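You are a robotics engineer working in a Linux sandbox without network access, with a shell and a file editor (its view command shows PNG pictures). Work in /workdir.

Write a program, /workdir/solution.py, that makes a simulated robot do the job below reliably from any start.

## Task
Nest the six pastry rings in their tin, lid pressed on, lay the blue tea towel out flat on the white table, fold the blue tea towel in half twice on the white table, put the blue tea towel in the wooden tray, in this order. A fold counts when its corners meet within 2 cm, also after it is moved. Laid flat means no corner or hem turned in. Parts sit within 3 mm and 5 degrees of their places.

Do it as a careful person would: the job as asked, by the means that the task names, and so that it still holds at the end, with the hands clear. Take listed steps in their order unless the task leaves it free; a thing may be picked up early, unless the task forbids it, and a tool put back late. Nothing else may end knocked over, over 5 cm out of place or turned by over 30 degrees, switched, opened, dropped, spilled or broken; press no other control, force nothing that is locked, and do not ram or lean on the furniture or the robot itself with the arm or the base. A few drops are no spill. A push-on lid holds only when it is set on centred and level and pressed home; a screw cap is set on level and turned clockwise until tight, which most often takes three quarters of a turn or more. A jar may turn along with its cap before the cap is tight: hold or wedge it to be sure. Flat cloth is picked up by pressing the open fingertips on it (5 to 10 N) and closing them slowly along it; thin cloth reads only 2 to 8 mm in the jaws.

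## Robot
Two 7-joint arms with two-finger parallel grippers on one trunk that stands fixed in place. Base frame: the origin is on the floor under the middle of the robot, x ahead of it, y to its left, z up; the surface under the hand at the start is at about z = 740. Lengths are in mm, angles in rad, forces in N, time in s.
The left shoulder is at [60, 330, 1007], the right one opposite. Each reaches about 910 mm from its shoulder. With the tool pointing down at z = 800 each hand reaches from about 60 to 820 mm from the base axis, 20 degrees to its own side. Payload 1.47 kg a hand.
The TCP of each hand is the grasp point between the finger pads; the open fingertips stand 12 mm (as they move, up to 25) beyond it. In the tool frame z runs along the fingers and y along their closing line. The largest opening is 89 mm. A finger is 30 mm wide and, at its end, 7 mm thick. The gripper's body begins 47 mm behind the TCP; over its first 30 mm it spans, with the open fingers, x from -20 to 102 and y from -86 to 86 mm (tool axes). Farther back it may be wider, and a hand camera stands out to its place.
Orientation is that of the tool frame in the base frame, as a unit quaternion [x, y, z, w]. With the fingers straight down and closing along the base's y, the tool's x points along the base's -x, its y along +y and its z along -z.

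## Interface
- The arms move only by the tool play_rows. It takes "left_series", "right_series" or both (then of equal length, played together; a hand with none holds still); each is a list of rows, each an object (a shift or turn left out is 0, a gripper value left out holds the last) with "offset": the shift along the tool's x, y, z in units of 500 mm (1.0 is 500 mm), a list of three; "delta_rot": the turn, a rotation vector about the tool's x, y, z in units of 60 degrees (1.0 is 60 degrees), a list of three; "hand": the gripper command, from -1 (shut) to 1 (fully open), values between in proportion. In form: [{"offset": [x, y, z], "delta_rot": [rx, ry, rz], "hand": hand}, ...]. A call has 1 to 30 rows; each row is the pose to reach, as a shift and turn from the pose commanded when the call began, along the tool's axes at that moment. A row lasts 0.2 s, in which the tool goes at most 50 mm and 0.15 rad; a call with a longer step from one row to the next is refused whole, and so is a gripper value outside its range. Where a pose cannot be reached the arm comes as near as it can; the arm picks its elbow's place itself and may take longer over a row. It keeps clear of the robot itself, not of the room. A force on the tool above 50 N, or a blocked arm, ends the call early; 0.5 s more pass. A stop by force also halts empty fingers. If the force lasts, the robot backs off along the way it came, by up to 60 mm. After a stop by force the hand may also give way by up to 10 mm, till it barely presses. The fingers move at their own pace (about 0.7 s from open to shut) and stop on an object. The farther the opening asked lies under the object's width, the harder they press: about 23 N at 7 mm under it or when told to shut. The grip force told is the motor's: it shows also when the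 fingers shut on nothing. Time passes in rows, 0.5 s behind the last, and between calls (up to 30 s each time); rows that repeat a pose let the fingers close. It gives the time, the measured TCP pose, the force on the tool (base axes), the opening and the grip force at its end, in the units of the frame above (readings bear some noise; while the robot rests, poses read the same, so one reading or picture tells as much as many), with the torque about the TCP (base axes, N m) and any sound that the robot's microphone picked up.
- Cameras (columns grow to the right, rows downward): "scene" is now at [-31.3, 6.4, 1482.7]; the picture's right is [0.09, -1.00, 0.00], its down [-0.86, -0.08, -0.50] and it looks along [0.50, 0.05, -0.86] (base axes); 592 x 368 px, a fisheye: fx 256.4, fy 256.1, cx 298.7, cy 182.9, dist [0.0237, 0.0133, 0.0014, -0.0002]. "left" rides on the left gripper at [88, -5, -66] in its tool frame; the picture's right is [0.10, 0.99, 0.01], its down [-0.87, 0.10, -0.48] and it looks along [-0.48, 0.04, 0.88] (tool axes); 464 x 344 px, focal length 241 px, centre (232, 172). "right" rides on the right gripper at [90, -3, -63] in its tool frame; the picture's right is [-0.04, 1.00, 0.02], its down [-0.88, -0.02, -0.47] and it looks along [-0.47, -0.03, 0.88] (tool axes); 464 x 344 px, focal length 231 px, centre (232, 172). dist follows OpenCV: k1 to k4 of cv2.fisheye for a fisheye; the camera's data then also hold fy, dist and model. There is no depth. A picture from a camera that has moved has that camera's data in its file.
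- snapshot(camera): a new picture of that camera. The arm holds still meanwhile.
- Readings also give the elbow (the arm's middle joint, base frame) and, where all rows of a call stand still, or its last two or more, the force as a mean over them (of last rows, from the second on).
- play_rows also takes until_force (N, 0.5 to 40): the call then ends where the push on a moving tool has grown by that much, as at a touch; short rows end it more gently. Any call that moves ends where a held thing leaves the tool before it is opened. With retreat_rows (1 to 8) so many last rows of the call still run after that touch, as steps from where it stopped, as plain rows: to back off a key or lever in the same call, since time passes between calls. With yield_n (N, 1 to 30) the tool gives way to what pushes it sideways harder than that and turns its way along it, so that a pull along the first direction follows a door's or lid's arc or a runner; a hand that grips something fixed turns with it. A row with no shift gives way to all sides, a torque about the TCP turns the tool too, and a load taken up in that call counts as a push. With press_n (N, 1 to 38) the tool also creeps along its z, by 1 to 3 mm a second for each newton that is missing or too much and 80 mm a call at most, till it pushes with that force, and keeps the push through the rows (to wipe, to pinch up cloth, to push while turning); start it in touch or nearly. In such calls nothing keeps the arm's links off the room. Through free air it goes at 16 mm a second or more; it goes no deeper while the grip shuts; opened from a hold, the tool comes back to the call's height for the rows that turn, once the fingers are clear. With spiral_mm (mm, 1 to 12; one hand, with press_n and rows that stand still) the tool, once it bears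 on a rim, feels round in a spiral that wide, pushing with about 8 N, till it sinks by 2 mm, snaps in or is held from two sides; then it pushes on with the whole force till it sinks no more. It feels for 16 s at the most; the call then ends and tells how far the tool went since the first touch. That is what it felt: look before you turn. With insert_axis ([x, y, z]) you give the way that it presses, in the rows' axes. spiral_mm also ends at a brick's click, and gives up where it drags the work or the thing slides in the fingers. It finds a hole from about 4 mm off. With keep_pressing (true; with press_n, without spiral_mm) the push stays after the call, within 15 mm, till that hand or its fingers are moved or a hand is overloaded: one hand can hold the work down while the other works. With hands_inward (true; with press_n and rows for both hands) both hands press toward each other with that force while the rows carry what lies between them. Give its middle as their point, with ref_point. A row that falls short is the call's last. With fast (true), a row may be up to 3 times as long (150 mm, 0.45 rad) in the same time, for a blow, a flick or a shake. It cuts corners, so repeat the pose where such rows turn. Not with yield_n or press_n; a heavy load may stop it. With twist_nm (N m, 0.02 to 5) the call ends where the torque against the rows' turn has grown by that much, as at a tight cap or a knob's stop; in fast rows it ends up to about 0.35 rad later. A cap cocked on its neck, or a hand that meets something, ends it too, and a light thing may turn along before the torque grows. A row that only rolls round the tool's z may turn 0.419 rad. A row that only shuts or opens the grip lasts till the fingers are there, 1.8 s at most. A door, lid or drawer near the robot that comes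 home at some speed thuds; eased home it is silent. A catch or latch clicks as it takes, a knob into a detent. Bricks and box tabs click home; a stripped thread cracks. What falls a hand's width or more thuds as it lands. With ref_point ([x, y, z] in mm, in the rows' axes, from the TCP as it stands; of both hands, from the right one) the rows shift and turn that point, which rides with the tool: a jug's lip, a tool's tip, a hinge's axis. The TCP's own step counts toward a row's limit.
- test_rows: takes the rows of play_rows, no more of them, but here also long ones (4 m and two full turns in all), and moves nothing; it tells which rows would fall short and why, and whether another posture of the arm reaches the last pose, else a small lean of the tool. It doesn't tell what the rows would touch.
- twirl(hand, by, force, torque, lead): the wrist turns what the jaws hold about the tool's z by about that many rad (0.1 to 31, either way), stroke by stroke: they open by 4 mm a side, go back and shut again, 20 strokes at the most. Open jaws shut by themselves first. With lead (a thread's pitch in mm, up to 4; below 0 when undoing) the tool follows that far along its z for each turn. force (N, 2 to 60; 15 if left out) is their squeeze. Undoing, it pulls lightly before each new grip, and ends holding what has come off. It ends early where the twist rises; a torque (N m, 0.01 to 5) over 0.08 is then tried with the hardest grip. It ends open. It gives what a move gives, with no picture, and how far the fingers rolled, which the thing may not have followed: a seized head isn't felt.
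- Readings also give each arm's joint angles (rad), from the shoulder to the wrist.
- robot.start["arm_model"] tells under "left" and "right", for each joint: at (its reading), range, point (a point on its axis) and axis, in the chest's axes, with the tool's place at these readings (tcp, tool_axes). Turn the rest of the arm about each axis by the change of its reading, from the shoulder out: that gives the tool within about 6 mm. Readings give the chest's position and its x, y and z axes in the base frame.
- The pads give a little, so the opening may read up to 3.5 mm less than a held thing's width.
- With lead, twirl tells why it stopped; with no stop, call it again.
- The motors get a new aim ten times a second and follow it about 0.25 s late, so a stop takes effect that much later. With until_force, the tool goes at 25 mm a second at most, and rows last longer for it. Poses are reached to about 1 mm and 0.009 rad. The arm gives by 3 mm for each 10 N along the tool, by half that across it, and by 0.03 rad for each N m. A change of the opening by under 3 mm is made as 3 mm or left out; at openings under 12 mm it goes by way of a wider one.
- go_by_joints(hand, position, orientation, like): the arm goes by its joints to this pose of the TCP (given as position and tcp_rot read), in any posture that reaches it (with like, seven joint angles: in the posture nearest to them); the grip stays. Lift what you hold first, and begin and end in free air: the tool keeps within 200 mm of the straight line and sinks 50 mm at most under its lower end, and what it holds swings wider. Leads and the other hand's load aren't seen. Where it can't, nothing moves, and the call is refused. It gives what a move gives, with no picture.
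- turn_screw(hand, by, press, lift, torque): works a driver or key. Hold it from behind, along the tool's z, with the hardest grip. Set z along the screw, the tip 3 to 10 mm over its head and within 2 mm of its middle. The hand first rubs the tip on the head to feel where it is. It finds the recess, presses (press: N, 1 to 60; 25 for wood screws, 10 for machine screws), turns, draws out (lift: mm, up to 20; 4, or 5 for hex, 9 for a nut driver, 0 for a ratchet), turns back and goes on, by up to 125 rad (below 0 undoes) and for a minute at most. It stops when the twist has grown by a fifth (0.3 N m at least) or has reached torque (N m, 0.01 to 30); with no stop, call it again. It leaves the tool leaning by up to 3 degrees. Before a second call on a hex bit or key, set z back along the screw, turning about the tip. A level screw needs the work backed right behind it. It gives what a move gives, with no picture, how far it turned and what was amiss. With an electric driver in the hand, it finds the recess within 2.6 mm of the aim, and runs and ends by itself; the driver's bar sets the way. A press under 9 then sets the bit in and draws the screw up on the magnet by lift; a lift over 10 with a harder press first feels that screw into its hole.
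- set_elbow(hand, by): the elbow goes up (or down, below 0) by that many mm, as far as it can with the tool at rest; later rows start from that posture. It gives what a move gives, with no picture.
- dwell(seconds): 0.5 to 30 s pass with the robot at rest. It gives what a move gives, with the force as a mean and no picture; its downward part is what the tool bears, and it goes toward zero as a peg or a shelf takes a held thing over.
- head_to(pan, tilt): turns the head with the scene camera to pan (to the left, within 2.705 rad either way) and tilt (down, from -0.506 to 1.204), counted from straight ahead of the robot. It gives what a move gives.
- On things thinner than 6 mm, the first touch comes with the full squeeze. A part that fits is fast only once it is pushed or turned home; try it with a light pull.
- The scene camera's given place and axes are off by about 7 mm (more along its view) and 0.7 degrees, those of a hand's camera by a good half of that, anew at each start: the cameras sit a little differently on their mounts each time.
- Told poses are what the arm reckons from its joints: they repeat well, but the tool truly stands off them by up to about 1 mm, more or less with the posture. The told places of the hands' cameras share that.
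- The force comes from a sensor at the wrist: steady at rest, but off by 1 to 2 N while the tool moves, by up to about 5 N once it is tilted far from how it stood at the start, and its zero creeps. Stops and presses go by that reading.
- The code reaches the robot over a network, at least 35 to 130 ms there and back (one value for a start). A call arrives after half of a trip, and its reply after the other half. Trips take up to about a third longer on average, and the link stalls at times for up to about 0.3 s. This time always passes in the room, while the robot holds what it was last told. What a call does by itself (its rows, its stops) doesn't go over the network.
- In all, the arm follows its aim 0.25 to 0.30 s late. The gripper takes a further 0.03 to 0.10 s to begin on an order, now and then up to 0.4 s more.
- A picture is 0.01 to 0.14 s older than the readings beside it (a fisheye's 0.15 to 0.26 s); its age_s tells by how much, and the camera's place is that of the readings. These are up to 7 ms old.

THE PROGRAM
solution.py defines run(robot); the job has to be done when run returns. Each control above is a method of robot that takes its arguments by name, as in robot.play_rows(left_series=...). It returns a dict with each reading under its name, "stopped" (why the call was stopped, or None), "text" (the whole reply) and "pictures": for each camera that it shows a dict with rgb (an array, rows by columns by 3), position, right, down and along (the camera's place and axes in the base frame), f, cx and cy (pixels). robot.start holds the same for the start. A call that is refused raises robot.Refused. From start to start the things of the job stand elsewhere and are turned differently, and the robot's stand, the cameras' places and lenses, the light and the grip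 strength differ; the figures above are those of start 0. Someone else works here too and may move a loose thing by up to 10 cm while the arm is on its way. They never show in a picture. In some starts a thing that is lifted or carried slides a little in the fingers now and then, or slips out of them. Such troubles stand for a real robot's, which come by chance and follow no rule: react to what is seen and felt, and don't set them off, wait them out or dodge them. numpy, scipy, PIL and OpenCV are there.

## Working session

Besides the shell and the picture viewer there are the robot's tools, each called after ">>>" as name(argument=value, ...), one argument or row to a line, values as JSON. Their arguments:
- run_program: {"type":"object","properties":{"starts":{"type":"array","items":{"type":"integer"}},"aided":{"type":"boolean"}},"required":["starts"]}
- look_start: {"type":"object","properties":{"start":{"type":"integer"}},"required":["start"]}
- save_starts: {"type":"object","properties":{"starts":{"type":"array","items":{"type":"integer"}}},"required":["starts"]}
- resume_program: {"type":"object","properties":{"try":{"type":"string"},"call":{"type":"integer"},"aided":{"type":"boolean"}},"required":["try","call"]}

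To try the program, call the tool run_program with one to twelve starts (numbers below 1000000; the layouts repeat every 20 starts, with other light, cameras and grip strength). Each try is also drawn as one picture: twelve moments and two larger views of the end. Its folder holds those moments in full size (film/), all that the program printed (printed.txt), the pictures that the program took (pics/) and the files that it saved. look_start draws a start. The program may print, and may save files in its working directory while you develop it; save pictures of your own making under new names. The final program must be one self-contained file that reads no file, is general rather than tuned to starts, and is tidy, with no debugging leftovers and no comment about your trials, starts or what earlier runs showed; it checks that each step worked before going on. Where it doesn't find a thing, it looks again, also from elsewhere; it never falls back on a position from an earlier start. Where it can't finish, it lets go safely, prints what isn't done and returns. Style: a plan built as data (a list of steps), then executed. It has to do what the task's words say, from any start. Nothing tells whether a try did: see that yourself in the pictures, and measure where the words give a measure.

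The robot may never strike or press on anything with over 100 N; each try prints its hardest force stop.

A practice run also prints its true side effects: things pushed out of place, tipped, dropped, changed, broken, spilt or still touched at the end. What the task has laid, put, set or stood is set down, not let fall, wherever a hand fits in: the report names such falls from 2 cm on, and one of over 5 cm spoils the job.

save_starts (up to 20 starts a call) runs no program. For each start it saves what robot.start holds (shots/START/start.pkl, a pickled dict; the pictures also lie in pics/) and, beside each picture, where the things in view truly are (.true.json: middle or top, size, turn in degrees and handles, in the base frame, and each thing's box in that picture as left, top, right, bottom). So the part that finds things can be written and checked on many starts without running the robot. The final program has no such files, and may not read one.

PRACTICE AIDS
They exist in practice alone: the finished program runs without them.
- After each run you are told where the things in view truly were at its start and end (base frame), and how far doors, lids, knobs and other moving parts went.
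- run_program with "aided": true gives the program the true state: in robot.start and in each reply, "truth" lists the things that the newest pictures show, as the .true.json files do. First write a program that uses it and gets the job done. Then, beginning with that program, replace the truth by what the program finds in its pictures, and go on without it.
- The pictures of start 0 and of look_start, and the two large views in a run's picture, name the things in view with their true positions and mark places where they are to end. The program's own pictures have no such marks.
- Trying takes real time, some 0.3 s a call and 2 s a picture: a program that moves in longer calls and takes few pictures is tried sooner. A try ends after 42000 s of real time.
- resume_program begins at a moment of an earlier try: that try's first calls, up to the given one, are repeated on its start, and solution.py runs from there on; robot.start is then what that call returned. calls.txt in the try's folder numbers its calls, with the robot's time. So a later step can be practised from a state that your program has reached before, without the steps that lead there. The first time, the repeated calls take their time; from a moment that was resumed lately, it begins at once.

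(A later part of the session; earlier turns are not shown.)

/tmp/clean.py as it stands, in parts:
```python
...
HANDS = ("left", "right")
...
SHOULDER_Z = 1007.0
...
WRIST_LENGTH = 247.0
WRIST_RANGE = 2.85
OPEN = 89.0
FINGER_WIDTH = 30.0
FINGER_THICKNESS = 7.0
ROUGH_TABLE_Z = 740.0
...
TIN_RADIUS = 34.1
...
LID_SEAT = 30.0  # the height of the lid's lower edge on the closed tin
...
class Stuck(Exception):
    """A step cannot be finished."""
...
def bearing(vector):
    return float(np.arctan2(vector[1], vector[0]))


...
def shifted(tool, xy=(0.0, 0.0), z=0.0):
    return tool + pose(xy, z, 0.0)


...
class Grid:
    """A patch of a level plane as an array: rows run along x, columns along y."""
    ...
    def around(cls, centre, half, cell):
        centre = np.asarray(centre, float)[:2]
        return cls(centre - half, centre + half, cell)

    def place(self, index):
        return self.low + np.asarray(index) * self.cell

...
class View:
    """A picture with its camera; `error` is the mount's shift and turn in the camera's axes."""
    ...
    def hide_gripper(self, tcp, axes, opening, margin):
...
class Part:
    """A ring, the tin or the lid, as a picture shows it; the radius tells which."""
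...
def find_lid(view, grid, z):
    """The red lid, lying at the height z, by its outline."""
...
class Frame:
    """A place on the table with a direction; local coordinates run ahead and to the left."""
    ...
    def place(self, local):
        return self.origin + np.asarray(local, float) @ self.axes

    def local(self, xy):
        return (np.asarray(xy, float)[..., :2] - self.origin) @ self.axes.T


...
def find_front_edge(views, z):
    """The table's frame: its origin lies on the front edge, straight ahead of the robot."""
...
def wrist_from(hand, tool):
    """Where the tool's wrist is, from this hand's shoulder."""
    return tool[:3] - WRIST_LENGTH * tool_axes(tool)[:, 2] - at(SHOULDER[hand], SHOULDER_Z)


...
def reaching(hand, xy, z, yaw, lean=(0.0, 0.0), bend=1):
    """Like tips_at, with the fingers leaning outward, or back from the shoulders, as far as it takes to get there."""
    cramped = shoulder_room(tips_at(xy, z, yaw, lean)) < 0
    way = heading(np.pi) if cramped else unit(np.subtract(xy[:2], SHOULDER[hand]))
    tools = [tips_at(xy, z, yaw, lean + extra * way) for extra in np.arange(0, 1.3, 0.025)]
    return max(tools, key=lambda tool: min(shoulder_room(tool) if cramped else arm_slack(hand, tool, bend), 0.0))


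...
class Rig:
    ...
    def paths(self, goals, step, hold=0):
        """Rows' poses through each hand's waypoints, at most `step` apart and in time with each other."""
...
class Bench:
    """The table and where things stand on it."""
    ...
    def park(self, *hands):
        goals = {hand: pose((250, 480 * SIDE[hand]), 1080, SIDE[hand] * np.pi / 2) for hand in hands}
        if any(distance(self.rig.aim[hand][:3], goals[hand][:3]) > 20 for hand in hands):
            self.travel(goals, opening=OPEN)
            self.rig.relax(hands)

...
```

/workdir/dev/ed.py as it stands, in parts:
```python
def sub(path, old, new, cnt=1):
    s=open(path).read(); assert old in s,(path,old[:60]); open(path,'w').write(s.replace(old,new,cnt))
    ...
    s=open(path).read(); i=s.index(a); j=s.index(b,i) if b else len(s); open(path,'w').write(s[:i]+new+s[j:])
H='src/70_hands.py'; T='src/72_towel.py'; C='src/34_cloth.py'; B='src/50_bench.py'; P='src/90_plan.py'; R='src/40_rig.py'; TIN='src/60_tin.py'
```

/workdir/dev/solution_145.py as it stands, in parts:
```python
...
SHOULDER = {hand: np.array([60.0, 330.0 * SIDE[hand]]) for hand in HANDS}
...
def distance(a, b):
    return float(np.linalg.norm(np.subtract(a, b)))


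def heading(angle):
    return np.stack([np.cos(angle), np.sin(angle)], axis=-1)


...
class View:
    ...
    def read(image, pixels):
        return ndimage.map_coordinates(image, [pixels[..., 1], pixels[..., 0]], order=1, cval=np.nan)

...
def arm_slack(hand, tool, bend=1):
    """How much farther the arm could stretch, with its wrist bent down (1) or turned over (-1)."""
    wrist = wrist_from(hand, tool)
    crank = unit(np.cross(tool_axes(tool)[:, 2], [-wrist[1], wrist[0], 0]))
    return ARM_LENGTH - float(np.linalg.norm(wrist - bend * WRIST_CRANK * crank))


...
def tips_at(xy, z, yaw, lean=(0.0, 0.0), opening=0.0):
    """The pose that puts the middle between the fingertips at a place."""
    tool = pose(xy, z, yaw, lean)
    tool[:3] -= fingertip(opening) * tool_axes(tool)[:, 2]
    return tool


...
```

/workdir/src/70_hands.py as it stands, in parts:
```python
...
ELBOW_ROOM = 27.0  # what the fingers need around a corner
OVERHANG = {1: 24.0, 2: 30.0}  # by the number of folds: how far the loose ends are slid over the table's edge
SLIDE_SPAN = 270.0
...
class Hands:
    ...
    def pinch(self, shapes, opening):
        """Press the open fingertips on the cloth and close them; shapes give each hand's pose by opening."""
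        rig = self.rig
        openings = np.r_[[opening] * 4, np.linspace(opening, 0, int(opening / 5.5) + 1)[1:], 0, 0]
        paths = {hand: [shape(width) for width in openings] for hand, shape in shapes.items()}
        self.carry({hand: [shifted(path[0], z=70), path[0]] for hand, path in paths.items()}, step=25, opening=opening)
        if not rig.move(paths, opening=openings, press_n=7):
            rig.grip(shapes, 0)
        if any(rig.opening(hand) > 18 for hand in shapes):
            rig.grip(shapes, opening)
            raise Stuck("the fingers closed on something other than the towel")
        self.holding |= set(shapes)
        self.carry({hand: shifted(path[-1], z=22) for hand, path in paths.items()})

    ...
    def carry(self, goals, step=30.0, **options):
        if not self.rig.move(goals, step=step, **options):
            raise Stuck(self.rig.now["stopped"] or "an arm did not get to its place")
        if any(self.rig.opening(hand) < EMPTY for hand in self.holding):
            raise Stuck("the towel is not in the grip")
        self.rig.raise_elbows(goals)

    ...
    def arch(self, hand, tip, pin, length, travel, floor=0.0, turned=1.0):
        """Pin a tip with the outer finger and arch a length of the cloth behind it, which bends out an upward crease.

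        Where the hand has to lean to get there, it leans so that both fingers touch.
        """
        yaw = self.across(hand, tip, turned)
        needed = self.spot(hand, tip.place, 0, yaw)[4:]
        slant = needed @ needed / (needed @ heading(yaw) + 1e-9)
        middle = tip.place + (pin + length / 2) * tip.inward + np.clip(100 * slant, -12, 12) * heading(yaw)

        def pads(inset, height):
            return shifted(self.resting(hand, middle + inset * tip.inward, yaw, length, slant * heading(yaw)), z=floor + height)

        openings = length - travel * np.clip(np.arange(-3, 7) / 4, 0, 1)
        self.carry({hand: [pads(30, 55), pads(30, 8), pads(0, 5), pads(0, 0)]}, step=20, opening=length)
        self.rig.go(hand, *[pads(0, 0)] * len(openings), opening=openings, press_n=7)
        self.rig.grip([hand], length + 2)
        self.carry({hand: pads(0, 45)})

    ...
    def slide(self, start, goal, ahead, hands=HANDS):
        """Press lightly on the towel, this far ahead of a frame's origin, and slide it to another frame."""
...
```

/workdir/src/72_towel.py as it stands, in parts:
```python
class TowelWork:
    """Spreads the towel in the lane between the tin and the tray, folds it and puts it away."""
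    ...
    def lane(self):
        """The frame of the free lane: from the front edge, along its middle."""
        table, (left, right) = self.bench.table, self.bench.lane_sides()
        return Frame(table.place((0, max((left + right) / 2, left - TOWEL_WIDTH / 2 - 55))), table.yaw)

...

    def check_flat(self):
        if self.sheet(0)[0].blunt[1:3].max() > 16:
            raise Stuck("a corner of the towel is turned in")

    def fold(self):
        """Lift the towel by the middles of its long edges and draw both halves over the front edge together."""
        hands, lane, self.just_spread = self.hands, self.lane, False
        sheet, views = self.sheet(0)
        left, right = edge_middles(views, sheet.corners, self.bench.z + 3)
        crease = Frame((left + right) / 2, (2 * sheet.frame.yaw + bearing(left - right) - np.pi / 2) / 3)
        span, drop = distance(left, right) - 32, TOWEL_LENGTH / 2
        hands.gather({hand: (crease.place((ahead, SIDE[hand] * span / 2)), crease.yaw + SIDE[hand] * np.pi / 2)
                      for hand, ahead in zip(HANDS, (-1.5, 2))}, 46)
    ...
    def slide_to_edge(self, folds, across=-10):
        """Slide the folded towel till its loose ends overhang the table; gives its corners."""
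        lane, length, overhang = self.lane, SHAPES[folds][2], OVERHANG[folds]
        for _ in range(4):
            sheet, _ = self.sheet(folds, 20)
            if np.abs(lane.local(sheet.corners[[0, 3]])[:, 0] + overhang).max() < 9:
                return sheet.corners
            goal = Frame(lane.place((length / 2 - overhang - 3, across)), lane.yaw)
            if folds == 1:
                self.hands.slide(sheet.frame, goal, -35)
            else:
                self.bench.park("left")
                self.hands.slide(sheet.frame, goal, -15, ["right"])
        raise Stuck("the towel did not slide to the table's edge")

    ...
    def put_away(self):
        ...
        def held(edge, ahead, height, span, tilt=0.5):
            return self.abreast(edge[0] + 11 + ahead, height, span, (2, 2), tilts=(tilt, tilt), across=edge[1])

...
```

```bash
cd /workdir && diff -rq src src_bak145; python - <<'E'
import glob,re,ast,numpy as np
exec(open('/workdir/dev/solution_145.py').read())
for r in (820,840,860,880,900):
    xy=SHOULDER['left']+r*heading(-0.4)
    print(r,*['%.2f:%.0f'%(a,arm_slack('left',tips_at(xy,736+12,2.3,a*heading(-0.4)))) for a in (0.6,0.7,0.8,0.85,0.9,1.0,1.1)])
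out={}
for f in sorted(glob.glob('/workdir/runs/1[1-4]*/log.txt')):
    L=open(f).read().splitlines()
    sh=[l for l in L if l.startswith('< sheet (., 0')]
    if sh:
        c=np.array(ast.literal_eval(re.search(r'Sheet\((\[\[.*?\]\])',sh[-1]).group(1)),float)
        out.setdefault(int(f.split('/')[-2].split('start')[1])%20,[]).append((round(distance(c[2],SHOULDER['left'])),round(distance(c[1],SHOULDER['right']))))
for k in sorted(out): print(k,out[k])
E
```

```text
820 0.60:27 0.70:40 0.80:50 0.85:54 0.90:56 1.00:58 1.10:55
840 0.60:7 0.70:21 0.80:31 0.85:34 0.90:37 1.00:39 1.10:37
860 0.60:-13 0.70:1 0.80:11 0.85:15 0.90:17 1.00:20 1.10:18
880 0.60:-33 0.70:-19 0.80:-9 0.85:-5 0.90:-2 1.00:0 1.10:-1
900 0.60:-53 0.70:-39 0.80:-28 0.85:-24 0.90:-22 1.00:-19 1.10:-20
0 [(773, 807), (779, 834)]
1 [(684, 661), (675, 635), (667, 616)]
2 [(781, 717), (782, 718)]
3 [(755, 758), (764, 759), (764, 759), (764, 759), (764, 759), (764, 759), (771, 781), (776, 747), (753, 754), (765, 801), (764, 767)]
4 [(777, 781), (782, 775), (792, 794), (816, 808), (800, 812), (799, 799), (791, 786), (778, 799)]
5 [(862, 780), (867, 784)]
6 [(785, 782), (794, 781), (798, 755)]
7 [(789, 825), (785, 829), (792, 831)]
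8 [(694, 647)]
9 [(737, 666), (736, 659), (748, 645), (743, 654)]
10 [(813, 662), (825, 680)]
11 [(739, 748), (728, 739), (728, 740)]
13 [(755, 703), (760, 715), (762, 711)]
14 [(799, 753), (799, 750)]
15 [(663, 705), (667, 721), (671, 718)]
16 [(736, 730)]
17 [(721, 721), (714, 722)]
18 [(684, 751), (689, 750)]
19 [(758, 755), (735, 760), (758, 746), (757, 749)]
```

```bash
cd /workdir && diff -rq src src_bak145; python - <<'E'
exec(open('dev/ed.py').read())
# forearm stays over the things on the table
sub('src/00_head.py',"WRIST_RANGE = 2.85\n","WRIST_RANGE = 2.85\nWRIST_CLEAR = 175.0  # a wrist this far over the table keeps the forearm over the things on it\n")
sub('src/35_arms.py',"""    tools = [tips_at(xy, z, yaw, lean + extra * way) for extra in np.arange(0, 1.3, 0.025)]
""","""    tools = [tips_at(xy, z, yaw, lean + extra * way) for extra in np.arange(0, 1.3, 0.025)]
    tools[1:] = [tool for tool in tools[1:] if SHOULDER_Z + wrist_from(hand, tool)[2] > ROUGH_TABLE_Z + WRIST_CLEAR]
""")
sub('src/70_hands.py',"slant = needed @ needed / (needed @ heading(yaw) + 1e-9)","slant = np.clip(needed @ needed / (needed @ heading(yaw) + 1e-9), -0.88, 0.88)")
# gentle descent to a pinch
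sub('src/70_hands.py',"""        self.carry({hand: [shifted(path[0], z=70), path[0]] for hand, path in paths.items()}, step=25, opening=opening)
""","""        descents = {hand: [shifted(path[0], z=height) for height in range(70, -1, -10)] for hand, path in paths.items()}
        self.carry(descents, step=25, opening=opening)
""")
# slide to the edge by the towel's ends
sub('src/70_hands.py',"{1: 24.0, 2: 30.0}","{1: 24.0, 2: 28.0}")
sub('src/72_towel.py',"edge[0] + 11 + ahead","edge[0] + 9 + ahead")
sub('src/72_towel.py',"""        for _ in range(4):
            sheet, _ = self.sheet(folds, 20)
            if np.abs(lane.local(sheet.corners[[0, 3]])[:, 0] + overhang).max() < 9:
                return sheet.corners
            goal = Frame(lane.place((length / 2 - overhang - 3, across)), lane.yaw)
            if folds == 1:
                self.hands.slide(sheet.frame, goal, -35)
            else:
                self.bench.park("left")
                self.hands.slide(sheet.frame, goal, -15, ["right"])
""","""        for lag in (3, 6, 9, 12):
            corners = self.sheet(folds, 20)[0].corners
            lacking = lane.local(corners[[0, 3]])[:, 0] + overhang
            if lacking.max() < 8 and lacking.mean() > -12:
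                return corners
            start = Frame(corners.mean(axis=0), bearing([-1, -1, 1, 1] @ corners) - np.pi / 2)
            goal = Frame(lane.place((length / 2 - overhang - lag, across)), lane.yaw)
            if folds == 1:
                self.hands.slide(start, goal, -35)
            else:
                self.bench.park("left")
                self.hands.slide(start, goal, -15, ["right"])
""")
# the flat towel has to leave room for the fingers that fold it
sub('src/72_towel.py',"""    def check_flat(self):
        if self.sheet(0)[0].blunt[1:3].max() > 16:
            raise Stuck("a corner of the towel is turned in")
""","""    def check_flat(self):
        \"\"\"The towel has to lie flat, with room for the fingers at the middles of its long edges.\"\"\"
        bench, (sheet, views) = self.bench, self.sheet(0)
        if sheet.blunt[1:3].max() > 16:
            raise Stuck("a corner of the towel is turned in")
        lid = find_lid(views[0], Grid.around(bench.tin.centre, 150, 1.0), bench.z + LID_SEAT)
        if lid.score > 0.6:
            bench.tin.centre = lid.centre
        middles = np.linspace(sheet.corners[[0, 3]], sheet.corners[[1, 2]], 17)[7:10]
        if min(map(self.hands.room, middles.reshape(-1, 2))) < 5:
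            raise Stuck("the towel lies against the tin or the tray")
""")
E
cat src/*.py > solution.py && python -m py_compile solution.py && cp solution.py /tmp/clean.py && python dev/unused.py
cat > dev/t_flat.py <<'E'
import glob,re,ast,json,pickle,types,numpy as np
from PIL import Image
exec(open('solution.py').read())
def judge(name,views,z,table,tray,tin):
    b=Bench.__new__(Bench); b.rig=None; b.z=z; b.table=table; b.tray=tray; b.tin=Part(np.array(tin,float),TIN_RADIUS,1)
    t=TowelWork(b); t.survey=lambda *a:views
    try: t.check_flat(); r='ok'
    except Stuck as e: r=str(e)
    try:
        s=t.sheet(0)[0]; m=np.linspace(s.corners[[0,3]],s.corners[[1,2]],17)[7:10]
        rooms=[round(min(map(t.hands.room,m[:,k]))) for k in (0,1)]
    except Stuck: rooms=None
    print(name,r,'room right/left',rooms,'tin shift',(b.tin.centre-tin).round(1))
for f in sorted(glob.glob('runs/1[34][03]*/log.txt')):
    L=open(f).read().splitlines(); s=[l for l in L if l.startswith('STATE')]; k=[i for i,l in enumerate(L) if l.startswith('< check_flat')]
    if not s or not k: continue
    s=ast.literal_eval(s[0].split(' ',2)[2]); ns=[int(l.split()[2]) for l in L[:k[0]] if ' snap ' in l][-2:]
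    views=[]
    for n,h in zip(ns,HANDS):
        g=glob.glob(f[:-7]+'snap_%03d_*'%n)
        if not g: break
        p=pickle.load(open(g[0],'rb')); v=View(p['pic'],p['mount']); v.white=p['white']; now=p['now']
        v.hide_gripper(np.array(now[h+'_position']),Rotation.from_quat(now[h+'_tcp_rot']).as_matrix(),now[h+'_gripper_width'],1.5); views.append(v)
    else: judge(f.split('/')[1],views,s['z'],Frame(np.array(s['table'][0]),s['table'][1]),Frame(np.array(s['tray'][0]),s['tray'][1]),s['tin'])
def load(i):
    f=glob.glob('runs/145_start251/pics/%03d_*.png'%i)[0]
    p=json.load(open(f[:-4]+'.json')); p['rgb']=np.array(Image.open(f).convert('RGB')); return View(p)
table=find_front_edge([load(i) for i in (16,17,19,20,23,24,26,27,30,31,33,34)],733.)
judge('251',[load(312),load(313)],733.,table,Frame(np.array([567.,-378]),np.radians(12)),[514,175])
E
python dev/t_flat.py
```

```text
unused local find_front_edge row
max line 135
2081 print(f"{step.name}: {trouble}")
2101 print("Not done:", "; ".join(step.name for step in plan[done:-1]))
2103 print("Done.")
133_start213 ok room right/left [35, 43] tin shift [ 3.1 -1.8]
133_start214 ok room right/left [58, 63] tin shift [ 1.9 -1.4]
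133_start217 ok room right/left [60, 61] tin shift [ 2.7 -0.6]
133_start219 ok room right/left [45, 47] tin shift [ 3.2 -3.5]
133_start305 ok room right/left [61, 59] tin shift [ 6.5 -0.2]
133_start306 ok room right/left [81, 43] tin shift [ 2.4 -0.4]
133_start307 ok room right/left [55, 50] tin shift [ 2.9 -1.5]
133_start308 ok room right/left [60, 59] tin shift [ 2.4 -1.3]
133_start309 ok room right/left [57, 31] tin shift [ 2.7 -1.4]
133_start310 ok room right/left [73, 58] tin shift [ 2.4 -1.3]
133_start311 ok room right/left [36, 34] tin shift [ 2.5 -2.7]
140_start224 ok room right/left [50, 42] tin shift [ 0.8 -0.6]
140_start229 ok room right/left [42, 57] tin shift [ 0.1 -1. ]
140_start233 ok room right/left [40, 37] tin shift [ 3.7 -2.8]
140_start235 ok room right/left [59, 42] tin shift [ 2.3 -2.7]
140_start316 ok room right/left [51, 60] tin shift [ 1.5 -0.5]
140_start317 ok room right/left [61, 60] tin shift [ 2.5 -1. ]
140_start318 ok room right/left [60, 53] tin shift [ 1.3 -2. ]
140_start319 ok room right/left [54, 59] tin shift [ 2.4 -1. ]
140_start320 ok room right/left [58, 53] tin shift [-0.2 -0.6]
140_start321 ok room right/left [66, 37] tin shift [ 2.  -2.1]
140_start322 ok room right/left [65, 43] tin shift [-0.5 -0.8]
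140_start323 ok room right/left [68, 58] tin shift [ 2.3 -1.2]
251 the towel lies against the tin or the tray room right/left [78, -12] tin shift [-0.1  1.3]
```

```bash
cd /workdir && cp solution.py dev/solution_147.py && cp -r src src_bak147
```

```text
(no output)
```

>>> run_program(
  starts=[262,263,264,265,266,267,268,269,270,271,272,273],
)

```text
start 262: the program ran to its end; ended at 1873 s after 968 calls; force stops 0; side effects: none; picture: runs/147_start262/film.png
truly, at the start (base frame, mm): smallest pastry ring middle [448.0, 145.0, 758.0], turned 32.0 degrees; very small pastry ring middle [362.0, 80.0, 758.0], turned -54.0 degrees; small pastry ring middle [351.0, 17.0, 758.0], turned -42.0 degrees; medium pastry ring middle [334.0, -154.0, 758.0], turned 77.0 degrees; large pastry ring middle [360.0, -87.0, 758.0], turned 108.0 degrees; largest pastry ring middle [408.0, -224.0, 758.0], turned -96.0 degrees; tin lid middle [411.0, 302.0, 757.0], turned 25.0 degrees; blue tea towel middle [603.0, -53.0, 770.0], its own corners [[682.0, 31.0, 748.0], [683.0, -53.0, 757.0], [509.0, -133.0, 744.0], [683.0, -56.0, 756.0]], 16% lying open; white table top [669.0, 292.0, 743.0], turned -94.0 degrees; linen tray top [473.0, -400.0, 749.0], turned -89.0 degrees; ring tin middle [570.0, 202.0, 762.0], turned -154.0 degrees; green t-shirt middle [574.0, 480.0, 771.0], its own corners (two of the hem, then the upper outer ends) [[621.0, 418.0, 744.0], [536.0, 462.0, 744.0], [642.0, 534.0, 744.0], [622.0, 493.0, 779.0]], the middle of its top edge [612.0, 502.0, 772.0], 22% lying open; wooden tray middle [473.0, -400.0, 758.0], turned -89.0 degrees
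truly, at the end (base frame, mm): tin lid middle [574.0, 202.0, 787.0], turned 25.0 degrees; blue tea towel middle [478.0, -396.0, 754.0], its own corners [[377.0, -319.0, 754.0], [384.0, -314.0, 754.0], [367.0, -322.0, 750.0], [430.0, -360.0, 757.0]], 25% lying open; white table top [669.0, 292.0, 743.0], turned -94.0 degrees; linen tray top [479.0, -392.0, 749.0], turned -88.0 degrees; wooden tray middle [479.0, -392.0, 758.0], turned -88.0 degrees; green t-shirt middle [574.0, 480.0, 771.0], its own corners (two of the hem, then the upper outer ends) [[621.0, 418.0, 744.0], [536.0, 462.0, 744.0], [642.0, 534.0, 744.0], [622.0, 493.0, 779.0]], the middle of its top edge [612.0, 502.0, 772.0], 22% lying open
lay the towel out flat: no short edge of the towel was found
lay the towel out flat: the towel does not lie flat
lay the towel out flat: the towel does not lie flat
lay the towel out flat: the towel does not lie flat
lay the towel out flat: a corner of the towel is turned in
lay the towel out flat: a corner of the towel is turned in
lay the towel out flat: a corner of the towel is turned in
lay the towel out flat: a corner of the towel is turned in
lay the towel out flat: the towel does not lie flat
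Done.

start 263: the program ran to its end; ended at 892 s after 500 calls; force stops 0; side effects: none; picture: runs/147_start263/film.png
truly, at the start (base frame, mm): smallest pastry ring middle [644.0, 36.0, 763.0], turned -161.0 degrees; very small pastry ring middle [348.0, 234.0, 763.0], turned -179.0 degrees; small pastry ring middle [403.0, 197.0, 763.0], turned -147.0 degrees; medium pastry ring middle [417.0, -45.0, 763.0], turned 40.0 degrees; large pastry ring middle [375.0, -262.0, 763.0], turned 9.0 degrees; largest pastry ring middle [452.0, -274.0, 763.0], turned -81.0 degrees; tin lid middle [428.0, 104.0, 762.0], turned -98.0 degrees; blue tea towel middle [574.0, -76.0, 771.0], its own corners [[654.0, 28.0, 749.0], [672.0, -65.0, 761.0], [457.0, -170.0, 749.0], [617.0, -34.0, 794.0]], 20% lying open; white table top [621.0, 264.0, 748.0], turned -85.0 degrees; linen tray top [575.0, -458.0, 754.0], turned -86.0 degrees; ring tin middle [527.0, 166.0, 767.0], turned -84.0 degrees; green t-shirt middle [497.0, 435.0, 777.0], its own corners (two of the hem, then the upper outer ends) [[553.0, 381.0, 750.0], [462.0, 411.0, 749.0], [555.0, 499.0, 749.0], [542.0, 455.0, 785.0]], the middle of its top edge [531.0, 463.0, 777.0], 22% lying open; wooden tray middle [575.0, -458.0, 763.0], turned -86.0 degrees
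truly, at the end (base frame, mm): tin lid middle [530.0, 164.0, 792.0], turned -98.0 degrees; blue tea towel middle [578.0, -450.0, 758.0], its own corners [[462.0, -391.0, 764.0], [464.0, -393.0, 755.0], [465.0, -389.0, 758.0], [461.0, -390.0, 763.0]], 26% lying open; white table top [621.0, 264.0, 748.0], turned -85.0 degrees; linen tray top [580.0, -452.0, 754.0], turned -85.0 degrees; green t-shirt middle [497.0, 435.0, 777.0], its own corners (two of the hem, then the upper outer ends) [[553.0, 381.0, 750.0], [462.0, 411.0, 749.0], [555.0, 499.0, 749.0], [542.0, 455.0, 785.0]], the middle of its top edge [531.0, 463.0, 777.0], 22% lying open
Done.

start 264: the program ran to its end; ended at 951 s after 504 calls; force stops 0; side effects: none; picture: runs/147_start264/film.png
truly, at the start (base frame, mm): smallest pastry ring middle [433.0, 131.0, 756.0], turned 57.0 degrees; very small pastry ring middle [453.0, 231.0, 756.0], turned -110.0 degrees; small pastry ring middle [384.0, -211.0, 756.0], turned -138.0 degrees; medium pastry ring middle [517.0, 230.0, 756.0], turned -77.0 degrees; large pastry ring middle [420.0, 67.0, 756.0], turned 156.0 degrees; largest pastry ring middle [406.0, 329.0, 756.0], turned -69.0 degrees; tin lid middle [409.0, -110.0, 755.0], turned -90.0 degrees; blue tea towel middle [626.0, -13.0, 765.0], its own corners [[722.0, 89.0, 757.0], [734.0, 17.0, 741.0], [530.0, -90.0, 741.0], [664.0, -1.0, 784.0]], 18% lying open; white table top [688.0, 357.0, 741.0], turned -90.0 degrees; linen tray top [621.0, -318.0, 747.0], turned -83.0 degrees; ring tin middle [588.0, 267.0, 760.0], turned -73.0 degrees; wooden tray middle [621.0, -318.0, 756.0], turned -83.0 degrees
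truly, at the end (base frame, mm): tin lid middle [590.0, 267.0, 785.0], turned -90.0 degrees; blue tea towel middle [618.0, -312.0, 752.0], its own corners [[509.0, -258.0, 747.0], [502.0, -257.0, 758.0], [502.0, -253.0, 749.0], [511.0, -255.0, 748.0]], 24% lying open; white table top [688.0, 357.0, 741.0], turned -90.0 degrees; linen tray top [622.0, -313.0, 747.0], turned -84.0 degrees
Done.

start 265: the program ran to its end; ended at 864 s after 478 calls; force stops 0; side effects: none; picture: runs/147_start265/film.png
truly, at the start (base frame, mm): smallest pastry ring middle [494.0, -46.0, 753.0], turned -124.0 degrees; very small pastry ring middle [404.0, -17.0, 753.0], turned 89.0 degrees; small pastry ring middle [413.0, -287.0, 753.0], turned -68.0 degrees; medium pastry ring middle [441.0, -185.0, 753.0], turned -72.0 degrees; large pastry ring middle [603.0, 31.0, 753.0], turned 87.0 degrees; largest pastry ring middle [478.0, -303.0, 753.0], turned -103.0 degrees; tin lid middle [455.0, 276.0, 752.0], turned -19.0 degrees; blue tea towel middle [604.0, -164.0, 762.0], its own corners [[694.0, -71.0, 739.0], [698.0, -166.0, 739.0], [481.0, -225.0, 739.0], [682.0, -138.0, 771.0]], 18% lying open; white table top [734.0, 210.0, 738.0], turned -94.0 degrees; linen tray top [579.0, -485.0, 744.0], turned -92.0 degrees; wooden tray middle [579.0, -485.0, 753.0], turned -92.0 degrees; ring tin middle [637.0, 119.0, 757.0], turned -105.0 degrees
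truly, at the end (base frame, mm): tin lid middle [640.0, 122.0, 782.0], turned -20.0 degrees; blue tea towel middle [577.0, -471.0, 748.0], its own corners [[468.0, -399.0, 753.0], [469.0, -398.0, 745.0], [471.0, -398.0, 746.0], [471.0, -395.0, 752.0]], 26% lying open; white table top [734.0, 210.0, 738.0], turned -94.0 degrees; linen tray top [582.0, -476.0, 744.0], turned -91.0 degrees
nest the medium ring: a part was not in the grip
Done.

start 266: the program ran to its end; ended at 877 s after 482 calls; force stops 0; side effects: none; picture: runs/147_start266/film.png
truly, at the start (base frame, mm): smallest pastry ring middle [514.0, 11.0, 757.0], turned -112.0 degrees; very small pastry ring middle [350.0, -40.0, 757.0], turned 173.0 degrees; small pastry ring middle [498.0, 70.0, 757.0], turned 92.0 degrees; medium pastry ring middle [409.0, -85.0, 757.0], turned -74.0 degrees; large pastry ring middle [422.0, 224.0, 757.0], turned 102.0 degrees; largest pastry ring middle [460.0, -293.0, 757.0], turned -87.0 degrees; tin lid middle [395.0, -221.0, 756.0], turned 124.0 degrees; blue tea towel middle [559.0, -82.0, 760.0], its own corners [[662.0, 38.0, 749.0], [672.0, -48.0, 753.0], [463.0, -189.0, 743.0], [492.0, -92.0, 767.0]], 23% lying open; white table top [652.0, 254.0, 742.0], turned -87.0 degrees; linen tray top [564.0, -463.0, 748.0], turned -83.0 degrees; wooden tray middle [564.0, -463.0, 757.0], turned -83.0 degrees; ring tin middle [575.0, 147.0, 761.0], turned -67.0 degrees
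truly, at the end (base frame, mm): tin lid middle [577.0, 148.0, 786.0], turned 122.0 degrees; blue tea towel middle [565.0, -454.0, 752.0], its own corners [[450.0, -395.0, 758.0], [450.0, -394.0, 749.0], [452.0, -393.0, 750.0], [453.0, -394.0, 756.0]], 25% lying open; white table top [652.0, 254.0, 742.0], turned -87.0 degrees; linen tray top [570.0, -455.0, 748.0], turned -83.0 degrees; green t-shirt middle [533.0, 428.0, 770.0], its own corners (two of the hem, then the upper outer ends) [[587.0, 373.0, 743.0], [497.0, 405.0, 743.0], [593.0, 491.0, 743.0], [579.0, 447.0, 778.0]], the middle of its top edge [568.0, 455.0, 771.0], 22% lying open
Done.

start 267: the program ran to its end; ended at 786 s after 437 calls; force stops 0; side effects: none; picture: runs/147_start267/film.png
truly, at the start (base frame, mm): smallest pastry ring middle [542.0, 335.0, 750.0], turned 7.0 degrees; very small pastry ring middle [401.0, 57.0, 750.0], turned 99.0 degrees; small pastry ring middle [461.0, 86.0, 750.0], turned -35.0 degrees; medium pastry ring middle [510.0, 115.0, 750.0], turned 61.0 degrees; large pastry ring middle [478.0, -6.0, 750.0], turned -131.0 degrees; largest pastry ring middle [453.0, 320.0, 750.0], turned -83.0 degrees; tin lid middle [454.0, -132.0, 749.0], turned 143.0 degrees; blue tea towel middle [638.0, -27.0, 759.0], its own corners [[717.0, 69.0, 736.0], [748.0, -14.0, 742.0], [527.0, -114.0, 736.0], [668.0, 11.0, 779.0]], 19% lying open; white table top [683.0, 363.0, 736.0], turned -86.0 degrees; linen tray top [563.0, -339.0, 741.0], turned -82.0 degrees; wooden tray middle [563.0, -339.0, 750.0], turned -82.0 degrees; ring tin middle [591.0, 266.0, 754.0], turned -54.0 degrees
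truly, at the end (base frame, mm): tin lid middle [592.0, 266.0, 780.0], turned 143.0 degrees; blue tea towel middle [568.0, -329.0, 745.0], its own corners [[446.0, -281.0, 750.0], [451.0, -277.0, 742.0], [452.0, -274.0, 743.0], [449.0, -274.0, 745.0]], 26% lying open; white table top [683.0, 363.0, 736.0], turned -86.0 degrees; linen tray top [569.0, -332.0, 741.0], turned -82.0 degrees; green t-shirt middle [561.0, 534.0, 764.0], its own corners (two of the hem, then the upper outer ends) [[616.0, 480.0, 737.0], [526.0, 511.0, 737.0], [620.0, 598.0, 737.0], [606.0, 554.0, 772.0]], the middle of its top edge [595.0, 562.0, 765.0], 22% lying open
Done.

start 268: the program ran to its end; ended at 983 s after 520 calls; force stops 0; side effects: none; picture: runs/147_start268/film.png
truly, at the start (base frame, mm): smallest pastry ring middle [474.0, 29.0, 757.0], turned -151.0 degrees; very small pastry ring middle [306.0, 112.0, 757.0], turned 53.0 degrees; small pastry ring middle [300.0, -129.0, 757.0], turned 176.0 degrees; medium pastry ring middle [362.0, 27.0, 757.0], turned 71.0 degrees; large pastry ring middle [490.0, -241.0, 757.0], turned -107.0 degrees; largest pastry ring middle [308.0, -233.0, 757.0], turned 128.0 degrees; tin lid middle [352.0, 178.0, 756.0], turned 179.0 degrees; blue tea towel middle [499.0, -67.0, 767.0], its own corners [[614.0, 8.0, 748.0], [578.0, -75.0, 750.0], [382.0, -146.0, 743.0], [582.0, -14.0, 791.0]], 16% lying open; white table top [566.0, 264.0, 742.0], turned -90.0 degrees; linen tray top [441.0, -435.0, 748.0], turned -87.0 degrees; ring tin middle [479.0, 169.0, 761.0], turned -139.0 degrees; wooden tray middle [441.0, -435.0, 757.0], turned -87.0 degrees; green t-shirt middle [456.0, 444.0, 771.0], its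 own corners (two of the hem, then the upper outer ends) [[508.0, 386.0, 744.0], [419.0, 423.0, 744.0], [519.0, 503.0, 744.0], [503.0, 461.0, 779.0]], the middle of its top edge [492.0, 469.0, 772.0], 22% lying open
truly, at the end (base frame, mm): tin lid middle [481.0, 169.0, 787.0], turned 179.0 degrees; blue tea towel middle [449.0, -420.0, 755.0], its own corners [[332.0, -362.0, 752.0], [336.0, -370.0, 751.0], [337.0, -374.0, 749.0], [330.0, -366.0, 753.0]], 25% lying open; white table top [566.0, 264.0, 742.0], turned -90.0 degrees; linen tray top [447.0, -427.0, 748.0], turned -86.0 degrees; green t-shirt middle [456.0, 444.0, 771.0], its own corners (two of the hem, then the upper outer ends) [[508.0, 386.0, 744.0], [419.0, 423.0, 744.0], [519.0, 503.0, 744.0], [503.0, 461.0, 779.0]], the middle of its top edge [492.0, 469.0, 772.0], 22% lying open; wooden tray middle [447.0, -427.0, 757.0], turned -86.0 degrees
lay the towel out flat: the towel does not lie flat
lay the towel out flat: the towel does not lie flat
Done.

start 269: the program ran to its end; ended at 1212 s after 652 calls; force stops 0; side effects: none; picture: runs/147_start269/film.png
truly, at the start (base frame, mm): smallest pastry ring middle [337.0, 9.0, 755.0], turned -108.0 degrees; very small pastry ring middle [308.0, -231.0, 755.0], turned -6.0 degrees; small pastry ring middle [524.0, 19.0, 755.0], turned -84.0 degrees; medium pastry ring middle [271.0, -142.0, 755.0], turned -9.0 degrees; large pastry ring middle [277.0, -283.0, 755.0], turned -93.0 degrees; largest pastry ring middle [338.0, 66.0, 755.0], turned -173.0 degrees; tin lid middle [361.0, 195.0, 754.0], turned 58.0 degrees; blue tea towel middle [527.0, -137.0, 768.0], its own corners [[640.0, -86.0, 742.0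], [617.0, -177.0, 741.0], [383.0, -193.0, 741.0], [574.0, -164.0, 756.0]], 16% lying open; white table top [617.0, 237.0, 740.0], turned -95.0 degrees; linen tray top [482.0, -432.0, 746.0], turned -97.0 degrees; ring tin middle [498.0, 151.0, 759.0], turned -58.0 degrees; green t-shirt middle [523.0, 426.0, 769.0], its own corners (two of the hem, then the upper outer ends) [[570.0, 364.0, 742.0], [485.0, 408.0, 742.0], [591.0, 480.0, 742.0], [571.0, 439.0, 777.0]], the middle of its top edge [562.0, 448.0, 770.0], 22% lying open; wooden tray middle [482.0, -432.0, 755.0], turned -97.0 degrees
truly, at the end (base frame, mm): tin lid middle [500.0, 152.0, 785.0], turned 58.0 degrees; blue tea towel middle [484.0, -425.0, 751.0], its own corners [[392.0, -334.0, 751.0], [390.0, -341.0, 747.0], [397.0, -335.0, 748.0], [392.0, -338.0, 749.0]], 25% lying open; white table top [617.0, 237.0, 740.0], turned -95.0 degrees; linen tray top [489.0, -429.0, 746.0], turned -97.0 degrees; wooden tray middle [489.0, -429.0, 755.0], turned -97.0 degrees; green t-shirt middle [523.0, 426.0, 769.0], its own corners (two of the hem, then the upper outer ends) [[570.0, 364.0, 742.0], [485.0, 408.0, 742.0], [591.0, 480.0, 742.0], [571.0, 439.0, 777.0]], the middle of its top edge [562.0, 448.0, 770.0], 22% lying open
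lay the towel out flat: the towel is not in the grip
lay the towel out flat: the towel does not lie flat
lay the towel out flat: the towel does not lie flat
lay the towel out flat: the towel does not lie flat
Done.

start 270: the program ran to its end; ended at 793 s after 447 calls; force stops 0; side effects: none; picture: runs/147_start270/film.png
truly, at the start (base frame, mm): smallest pastry ring middle [294.0, -119.0, 761.0], turned -157.0 degrees; very small pastry ring middle [364.0, -86.0, 761.0], turned 152.0 degrees; small pastry ring middle [524.0, 116.0, 761.0], turned -133.0 degrees; medium pastry ring middle [355.0, -296.0, 761.0], turned -104.0 degrees; large pastry ring middle [273.0, -365.0, 761.0], turned -139.0 degrees; largest pastry ring middle [357.0, -389.0, 761.0], turned -74.0 degrees; tin lid middle [416.0, 15.0, 760.0], turned 115.0 degrees; blue tea towel middle [555.0, -281.0, 768.0], its own corners [[648.0, -175.0, 747.0], [645.0, -254.0, 775.0], [447.0, -386.0, 750.0], [611.0, -255.0, 784.0]], 19% lying open; white table top [651.0, 106.0, 746.0], turned -97.0 degrees; linen tray top [411.0, -588.0, 752.0], turned -100.0 degrees; ring tin middle [551.0, 29.0, 765.0], turned -68.0 degrees; green t-shirt middle [564.0, 298.0, 775.0], its own corners (two of the hem, then the upper outer ends) [[608.0, 234.0, 748.0], [525.0, 282.0, 747.0], [635.0, 349.0, 747.0], [613.0, 309.0, 783.0]], the middle of its top edge [604.0, 319.0, 775.0], 22% lying open; wooden tray middle [411.0, -588.0, 761.0], turned -100.0 degrees
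truly, at the end (base frame, mm): tin lid middle [553.0, 28.0, 790.0], turned 115.0 degrees; blue tea towel middle [407.0, -558.0, 759.0], its own corners [[313.0, -471.0, 754.0], [313.0, -482.0, 755.0], [311.0, -482.0, 753.0], [312.0, -465.0, 760.0]], 25% lying open; white table top [651.0, 106.0, 746.0], turned -97.0 degrees; linen tray top [417.0, -583.0, 752.0], turned -100.0 degrees; wooden tray middle [417.0, -583.0, 761.0], turned -100.0 degrees
Done.

start 271: the program ran to its end; ended at 806 s after 435 calls; force stops 0; side effects: none; picture: runs/147_start271/film.png
truly, at the start (base frame, mm): smallest pastry ring middle [465.0, 265.0, 748.0], turned -40.0 degrees; very small pastry ring middle [307.0, 222.0, 748.0], turned -88.0 degrees; small pastry ring middle [463.0, 19.0, 748.0], turned -161.0 degrees; medium pastry ring middle [334.0, -43.0, 748.0], turned 29.0 degrees; large pastry ring middle [349.0, -108.0, 748.0], turned 42.0 degrees; largest pastry ring middle [367.0, -189.0, 748.0], turned -27.0 degrees; tin lid middle [405.0, 120.0, 747.0], turned 2.0 degrees; blue tea towel middle [547.0, -86.0, 754.0], its own corners [[629.0, 32.0, 735.0], [657.0, -62.0, 734.0], [446.0, -185.0, 734.0], [561.0, -93.0, 792.0]], 20% lying open; white table top [611.0, 288.0, 733.0], turned -85.0 degrees; linen tray top [567.0, -378.0, 739.0], turned -78.0 degrees; ring tin middle [513.0, 174.0, 752.0], turned -108.0 degrees; green t-shirt middle [487.0, 459.0, 762.0], its own corners (two of the hem, then the upper outer ends) [[544.0, 405.0, 735.0], [453.0, 435.0, 735.0], [546.0, 523.0, 734.0], [533.0, 479.0, 770.0]], the middle of its top edge [522.0, 487.0, 762.0], 22% lying open; wooden tray middle [567.0, -378.0, 748.0], turned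 -78.0 degrees
truly, at the end (base frame, mm): tin lid middle [513.0, 181.0, 777.0], turned 3.0 degrees; blue tea towel middle [568.0, -370.0, 747.0], its own corners [[453.0, -323.0, 750.0], [449.0, -331.0, 741.0], [452.0, -322.0, 742.0], [451.0, -322.0, 749.0]], 24% lying open; white table top [611.0, 288.0, 733.0], turned -85.0 degrees; linen tray top [572.0, -376.0, 739.0], turned -78.0 degrees; green t-shirt middle [487.0, 459.0, 762.0], its own corners (two of the hem, then the upper outer ends) [[544.0, 405.0, 735.0], [453.0, 435.0, 735.0], [546.0, 523.0, 734.0], [533.0, 479.0, 770.0]], the middle of its top edge [522.0, 487.0, 762.0], 22% lying open
Done.

start 272: the program ran to its end; ended at 2327 s after 1202 calls; force stops 0; side effects: none; picture: runs/147_start272/film.png
truly, at the start (base frame, mm): smallest pastry ring middle [496.0, 101.0, 755.0], turned 93.0 degrees; very small pastry ring middle [382.0, -237.0, 755.0], turned -166.0 degrees; small pastry ring middle [597.0, 5.0, 755.0], turned 66.0 degrees; medium pastry ring middle [436.0, 31.0, 755.0], turned -80.0 degrees; large pastry ring middle [455.0, -59.0, 755.0], turned -5.0 degrees; largest pastry ring middle [370.0, -331.0, 755.0], turned -97.0 degrees; tin lid middle [509.0, 193.0, 754.0], turned -103.0 degrees; blue tea towel middle [641.0, -216.0, 761.0], its own corners [[739.0, -103.0, 761.0], [744.0, -202.0, 741.0], [547.0, -325.0, 741.0], [575.0, -144.0, 767.0]], 23% lying open; white table top [728.0, 169.0, 740.0], turned -95.0 degrees; linen tray top [590.0, -509.0, 746.0], turned -100.0 degrees; ring tin middle [611.0, 84.0, 759.0], turned -134.0 degrees; green t-shirt middle [635.0, 359.0, 768.0], its own corners (two of the hem, then the upper outer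 ends) [[681.0, 296.0, 741.0], [597.0, 341.0, 741.0], [704.0, 411.0, 741.0], [683.0, 371.0, 776.0]], the middle of its top edge [674.0, 380.0, 769.0], 22% lying open
truly, at the end (base frame, mm): tin lid middle [614.0, 83.0, 784.0], turned -102.0 degrees; blue tea towel middle [599.0, -490.0, 753.0], its own corners [[507.0, -399.0, 747.0], [501.0, -393.0, 751.0], [507.0, -395.0, 749.0], [506.0, -403.0, 749.0]], 25% lying open; white table top [728.0, 169.0, 740.0], turned -95.0 degrees; linen tray top [605.0, -493.0, 746.0], turned -98.0 degrees
nest the largest ring: a part was not in the grip
lay the towel out flat: the corners of the towel's end do not lie open
lay the towel out flat: the towel does not lie flat
lay the towel out flat: no short edge of the towel was found
lay the towel out flat: the towel does not lie flat
lay the towel out flat: the towel does not lie flat
lay the towel out flat: the towel does not lie flat
put the towel in the tray: the towel does not lie folded in the tray
put the towel in the tray: the towel does not lie folded in the tray
fold the towel in half again: the towel does not lie squarely folded
fold the towel in half: the towel does not lie squarely folded
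lay the towel out flat: the towel does not lie flat
lay the towel out flat: the towel's lowest corner did not come to lie in the open
lay the towel out flat: the towel does not lie flat
fold the towel in half again: the towel did not slide to the table's edge
fold the towel in half again: the towel does not lie squarely folded
fold the towel in half again: the towel did not slide to the table's edge
fold the towel in half again: the towel does not lie squarely folded
Done.

start 273: the program ran to its end; ended at 773 s after 426 calls; force stops 0; side effects: none; picture: runs/147_start273/film.png
truly, at the start (base frame, mm): smallest pastry ring middle [314.0, -232.0, 749.0], turned 34.0 degrees; very small pastry ring middle [536.0, 55.0, 749.0], turned -136.0 degrees; small pastry ring middle [412.0, 131.0, 749.0], turned -135.0 degrees; medium pastry ring middle [346.0, 217.0, 749.0], turned 81.0 degrees; large pastry ring middle [343.0, 24.0, 749.0], turned 12.0 degrees; largest pastry ring middle [420.0, 296.0, 749.0], turned -80.0 degrees; tin lid middle [353.0, -70.0, 748.0], turned 35.0 degrees; blue tea towel middle [574.0, -89.0, 762.0], its own corners [[648.0, -17.0, 735.0], [668.0, -96.0, 735.0], [456.0, -151.0, 735.0], [653.0, -42.0, 791.0]], 17% lying open; white table top [659.0, 296.0, 734.0], turned -94.0 degrees; linen tray top [459.0, -383.0, 740.0], turned -81.0 degrees; ring tin middle [565.0, 197.0, 753.0], turned -141.0 degrees; wooden tray middle [459.0, -383.0, 749.0], turned -81.0 degrees; green t-shirt middle [564.0, 484.0, 762.0], its own corners (two of the hem, then the upper outer ends) [[611.0, 422.0, 736.0], [526.0, 466.0, 735.0], [631.0, 538.0, 735.0], [612.0, 497.0, 771.0]], the middle of its top edge [602.0,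 506.0, 763.0], 22% lying open
truly, at the end (base frame, mm): tin lid middle [567.0, 196.0, 778.0], turned 35.0 degrees; blue tea towel middle [462.0, -377.0, 744.0], its own corners [[346.0, -321.0, 750.0], [347.0, -321.0, 743.0], [349.0, -316.0, 744.0], [348.0, -317.0, 748.0]], 25% lying open; white table top [659.0, 296.0, 734.0], turned -94.0 degrees; linen tray top [463.0, -375.0, 740.0], turned -81.0 degrees; wooden tray middle [463.0, -375.0, 749.0], turned -81.0 degrees; green t-shirt middle [564.0, 484.0, 762.0], its own corners (two of the hem, then the upper outer ends) [[611.0, 422.0, 736.0], [526.0, 466.0, 735.0], [631.0, 538.0, 735.0], [612.0, 497.0, 771.0]], the middle of its top edge [602.0, 506.0, 763.0], 22% lying open
Done.
```

```bash
cd /workdir && cmp solution.py dev/solution_147.py && echo "solution.py is the tested build" && python - <<'E'
import numpy as np
from scipy.spatial.distance import pdist
D={262:[[377,-319,754],[384,-314,754],[367,-322,750],[430,-360,757]],
263:[[462,-391,764],[464,-393,755],[465,-389,758],[461,-390,763]],
264:[[509,-258,747],[502,-257,758],[502,-253,749],[511,-255,748]],
265:[[468,-399,753],[469,-398,745],[471,-398,746],[471,-395,752]],
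266:[[450,-395,758],[450,-394,749],[452,-393,750],[453,-394,756]],
267:[[446,-281,750],[451,-277,742],[452,-274,743],[449,-274,745]],
268:[[332,-362,752],[336,-370,751],[337,-374,749],[330,-366,753]],
269:[[392,-334,751],[390,-341,747],[397,-335,748],[392,-338,749]],
270:[[313,-471,754],[313,-482,755],[311,-482,753],[312,-465,760]],
271:[[453,-323,750],[449,-331,741],[452,-322,742],[451,-322,749]],
272:[[507,-399,747],[501,-393,751],[507,-395,749],[506,-403,749]],
273:[[346,-321,750],[347,-321,743],[349,-316,744],[348,-317,748]]}
for k,c in D.items(): print(k,'%.1f'%pdist(np.array(c,float)).max(),end=' | ')
E
echo; ls -l --time-style=full-iso runs/147_start*/printed.txt | awk '{print $7,$9}'; ls runs/147_start262/pics | grep png | tail -75 | tr '\n' ' '; echo; ls runs/147_start272/pics | grep png | tail -75 | tr '\n' ' '
```

```text
solution.py is the tested build
262 73.9 | 263 9.4 | 264 13.6 | 265 8.1 | 266 9.1 | 267 11.6 | 268 13.3 | 269 9.3 | 270 18.4 | 271 12.7 | 272 11.4 | 273 8.4 | 
07:53:26.511551236 runs/147_start262/printed.txt
06:59:03.652093385 runs/147_start263/printed.txt
07:07:01.315418086 runs/147_start264/printed.txt
06:55:30.094454850 runs/147_start265/printed.txt
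06:57:20.195390305 runs/147_start266/printed.txt
06:56:43.247388538 runs/147_start267/printed.txt
07:05:20.999413290 runs/147_start268/printed.txt
07:18:49.779556290 runs/147_start269/printed.txt
06:53:53.143380406 runs/147_start270/printed.txt
06:56:32.976013311 runs/147_start271/printed.txt
08:18:04.980545954 runs/147_start272/printed.txt
06:57:20.863390337 runs/147_start273/printed.txt
703_left.png 704_right.png 715_left.png 716_right.png 722_left.png 723_right.png 729_left.png 730_right.png 732_right.png 734_right.png 736_right.png 738_right.png 740_left.png 742_left.png 749_left.png 751_left.png 758_left.png 760_left.png 762_left.png 763_right.png 768_left.png 769_right.png 771_left.png 772_right.png 777_left.png 778_right.png 791_left.png 792_right.png 804_left.png 805_right.png 817_left.png 818_right.png 824_left.png 825_right.png 836_left.png 837_right.png 839_left.png 840_right.png 842_right.png 844_right.png 846_right.png 848_right.png 850_left.png 852_left.png 854_left.png 856_left.png 862_left.png 864_left.png 870_left.png 871_right.png 877_left.png 878_right.png 880_left.png 881_right.png 892_left.png 893_right.png 895_left.png 896_right.png 901_left.png 902_right.png 919_left.png 920_right.png 922_left.png 923_right.png 934_right.png 940_left.png 941_right.png 943_left.png 944_right.png 952_left.png 953_right.png 956_scene.png 958_right.png 967_right.png 996_right.png 
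684_left.png 686_left.png 693_left.png 694_right.png 696_left.png 697_right.png 707_left.png 708_right.png 710_left.png 711_right.png 716_left.png 717_right.png 735_left.png 736_right.png 738_left.png 739_right.png 750_right.png 757_left.png 758_right.png 761_left.png 762_right.png 772_left.png 773_right.png 775_left.png 776_right.png 780_scene.png 782_right.png 790_right.png 820_right.png 828_scene.png 830_right.png 832_scene.png 834_right.png 842_right.png 845_scene.png 847_right.png 851_left.png 852_right.png 854_left.png 855_right.png 857_left.png 858_right.png 860_left.png 861_right.png 863_left.png 864_right.png 866_left.png 867_right.png 870_scene.png 872_right.png 879_left.png 883_left.png 892_left.png 893_right.png 896_scene.png 898_right.png 901_right.png 909_right.png 917_right.png 924_left.png 927_left.png 930_left.png 940_scene.png 945_right.png 947_right.png 956_scene.png 960_scene.png 967_left.png 968_right.png 980_left.png 981_right.png 986_left.png 987_right.png 997_left.png 998_right.png 
```

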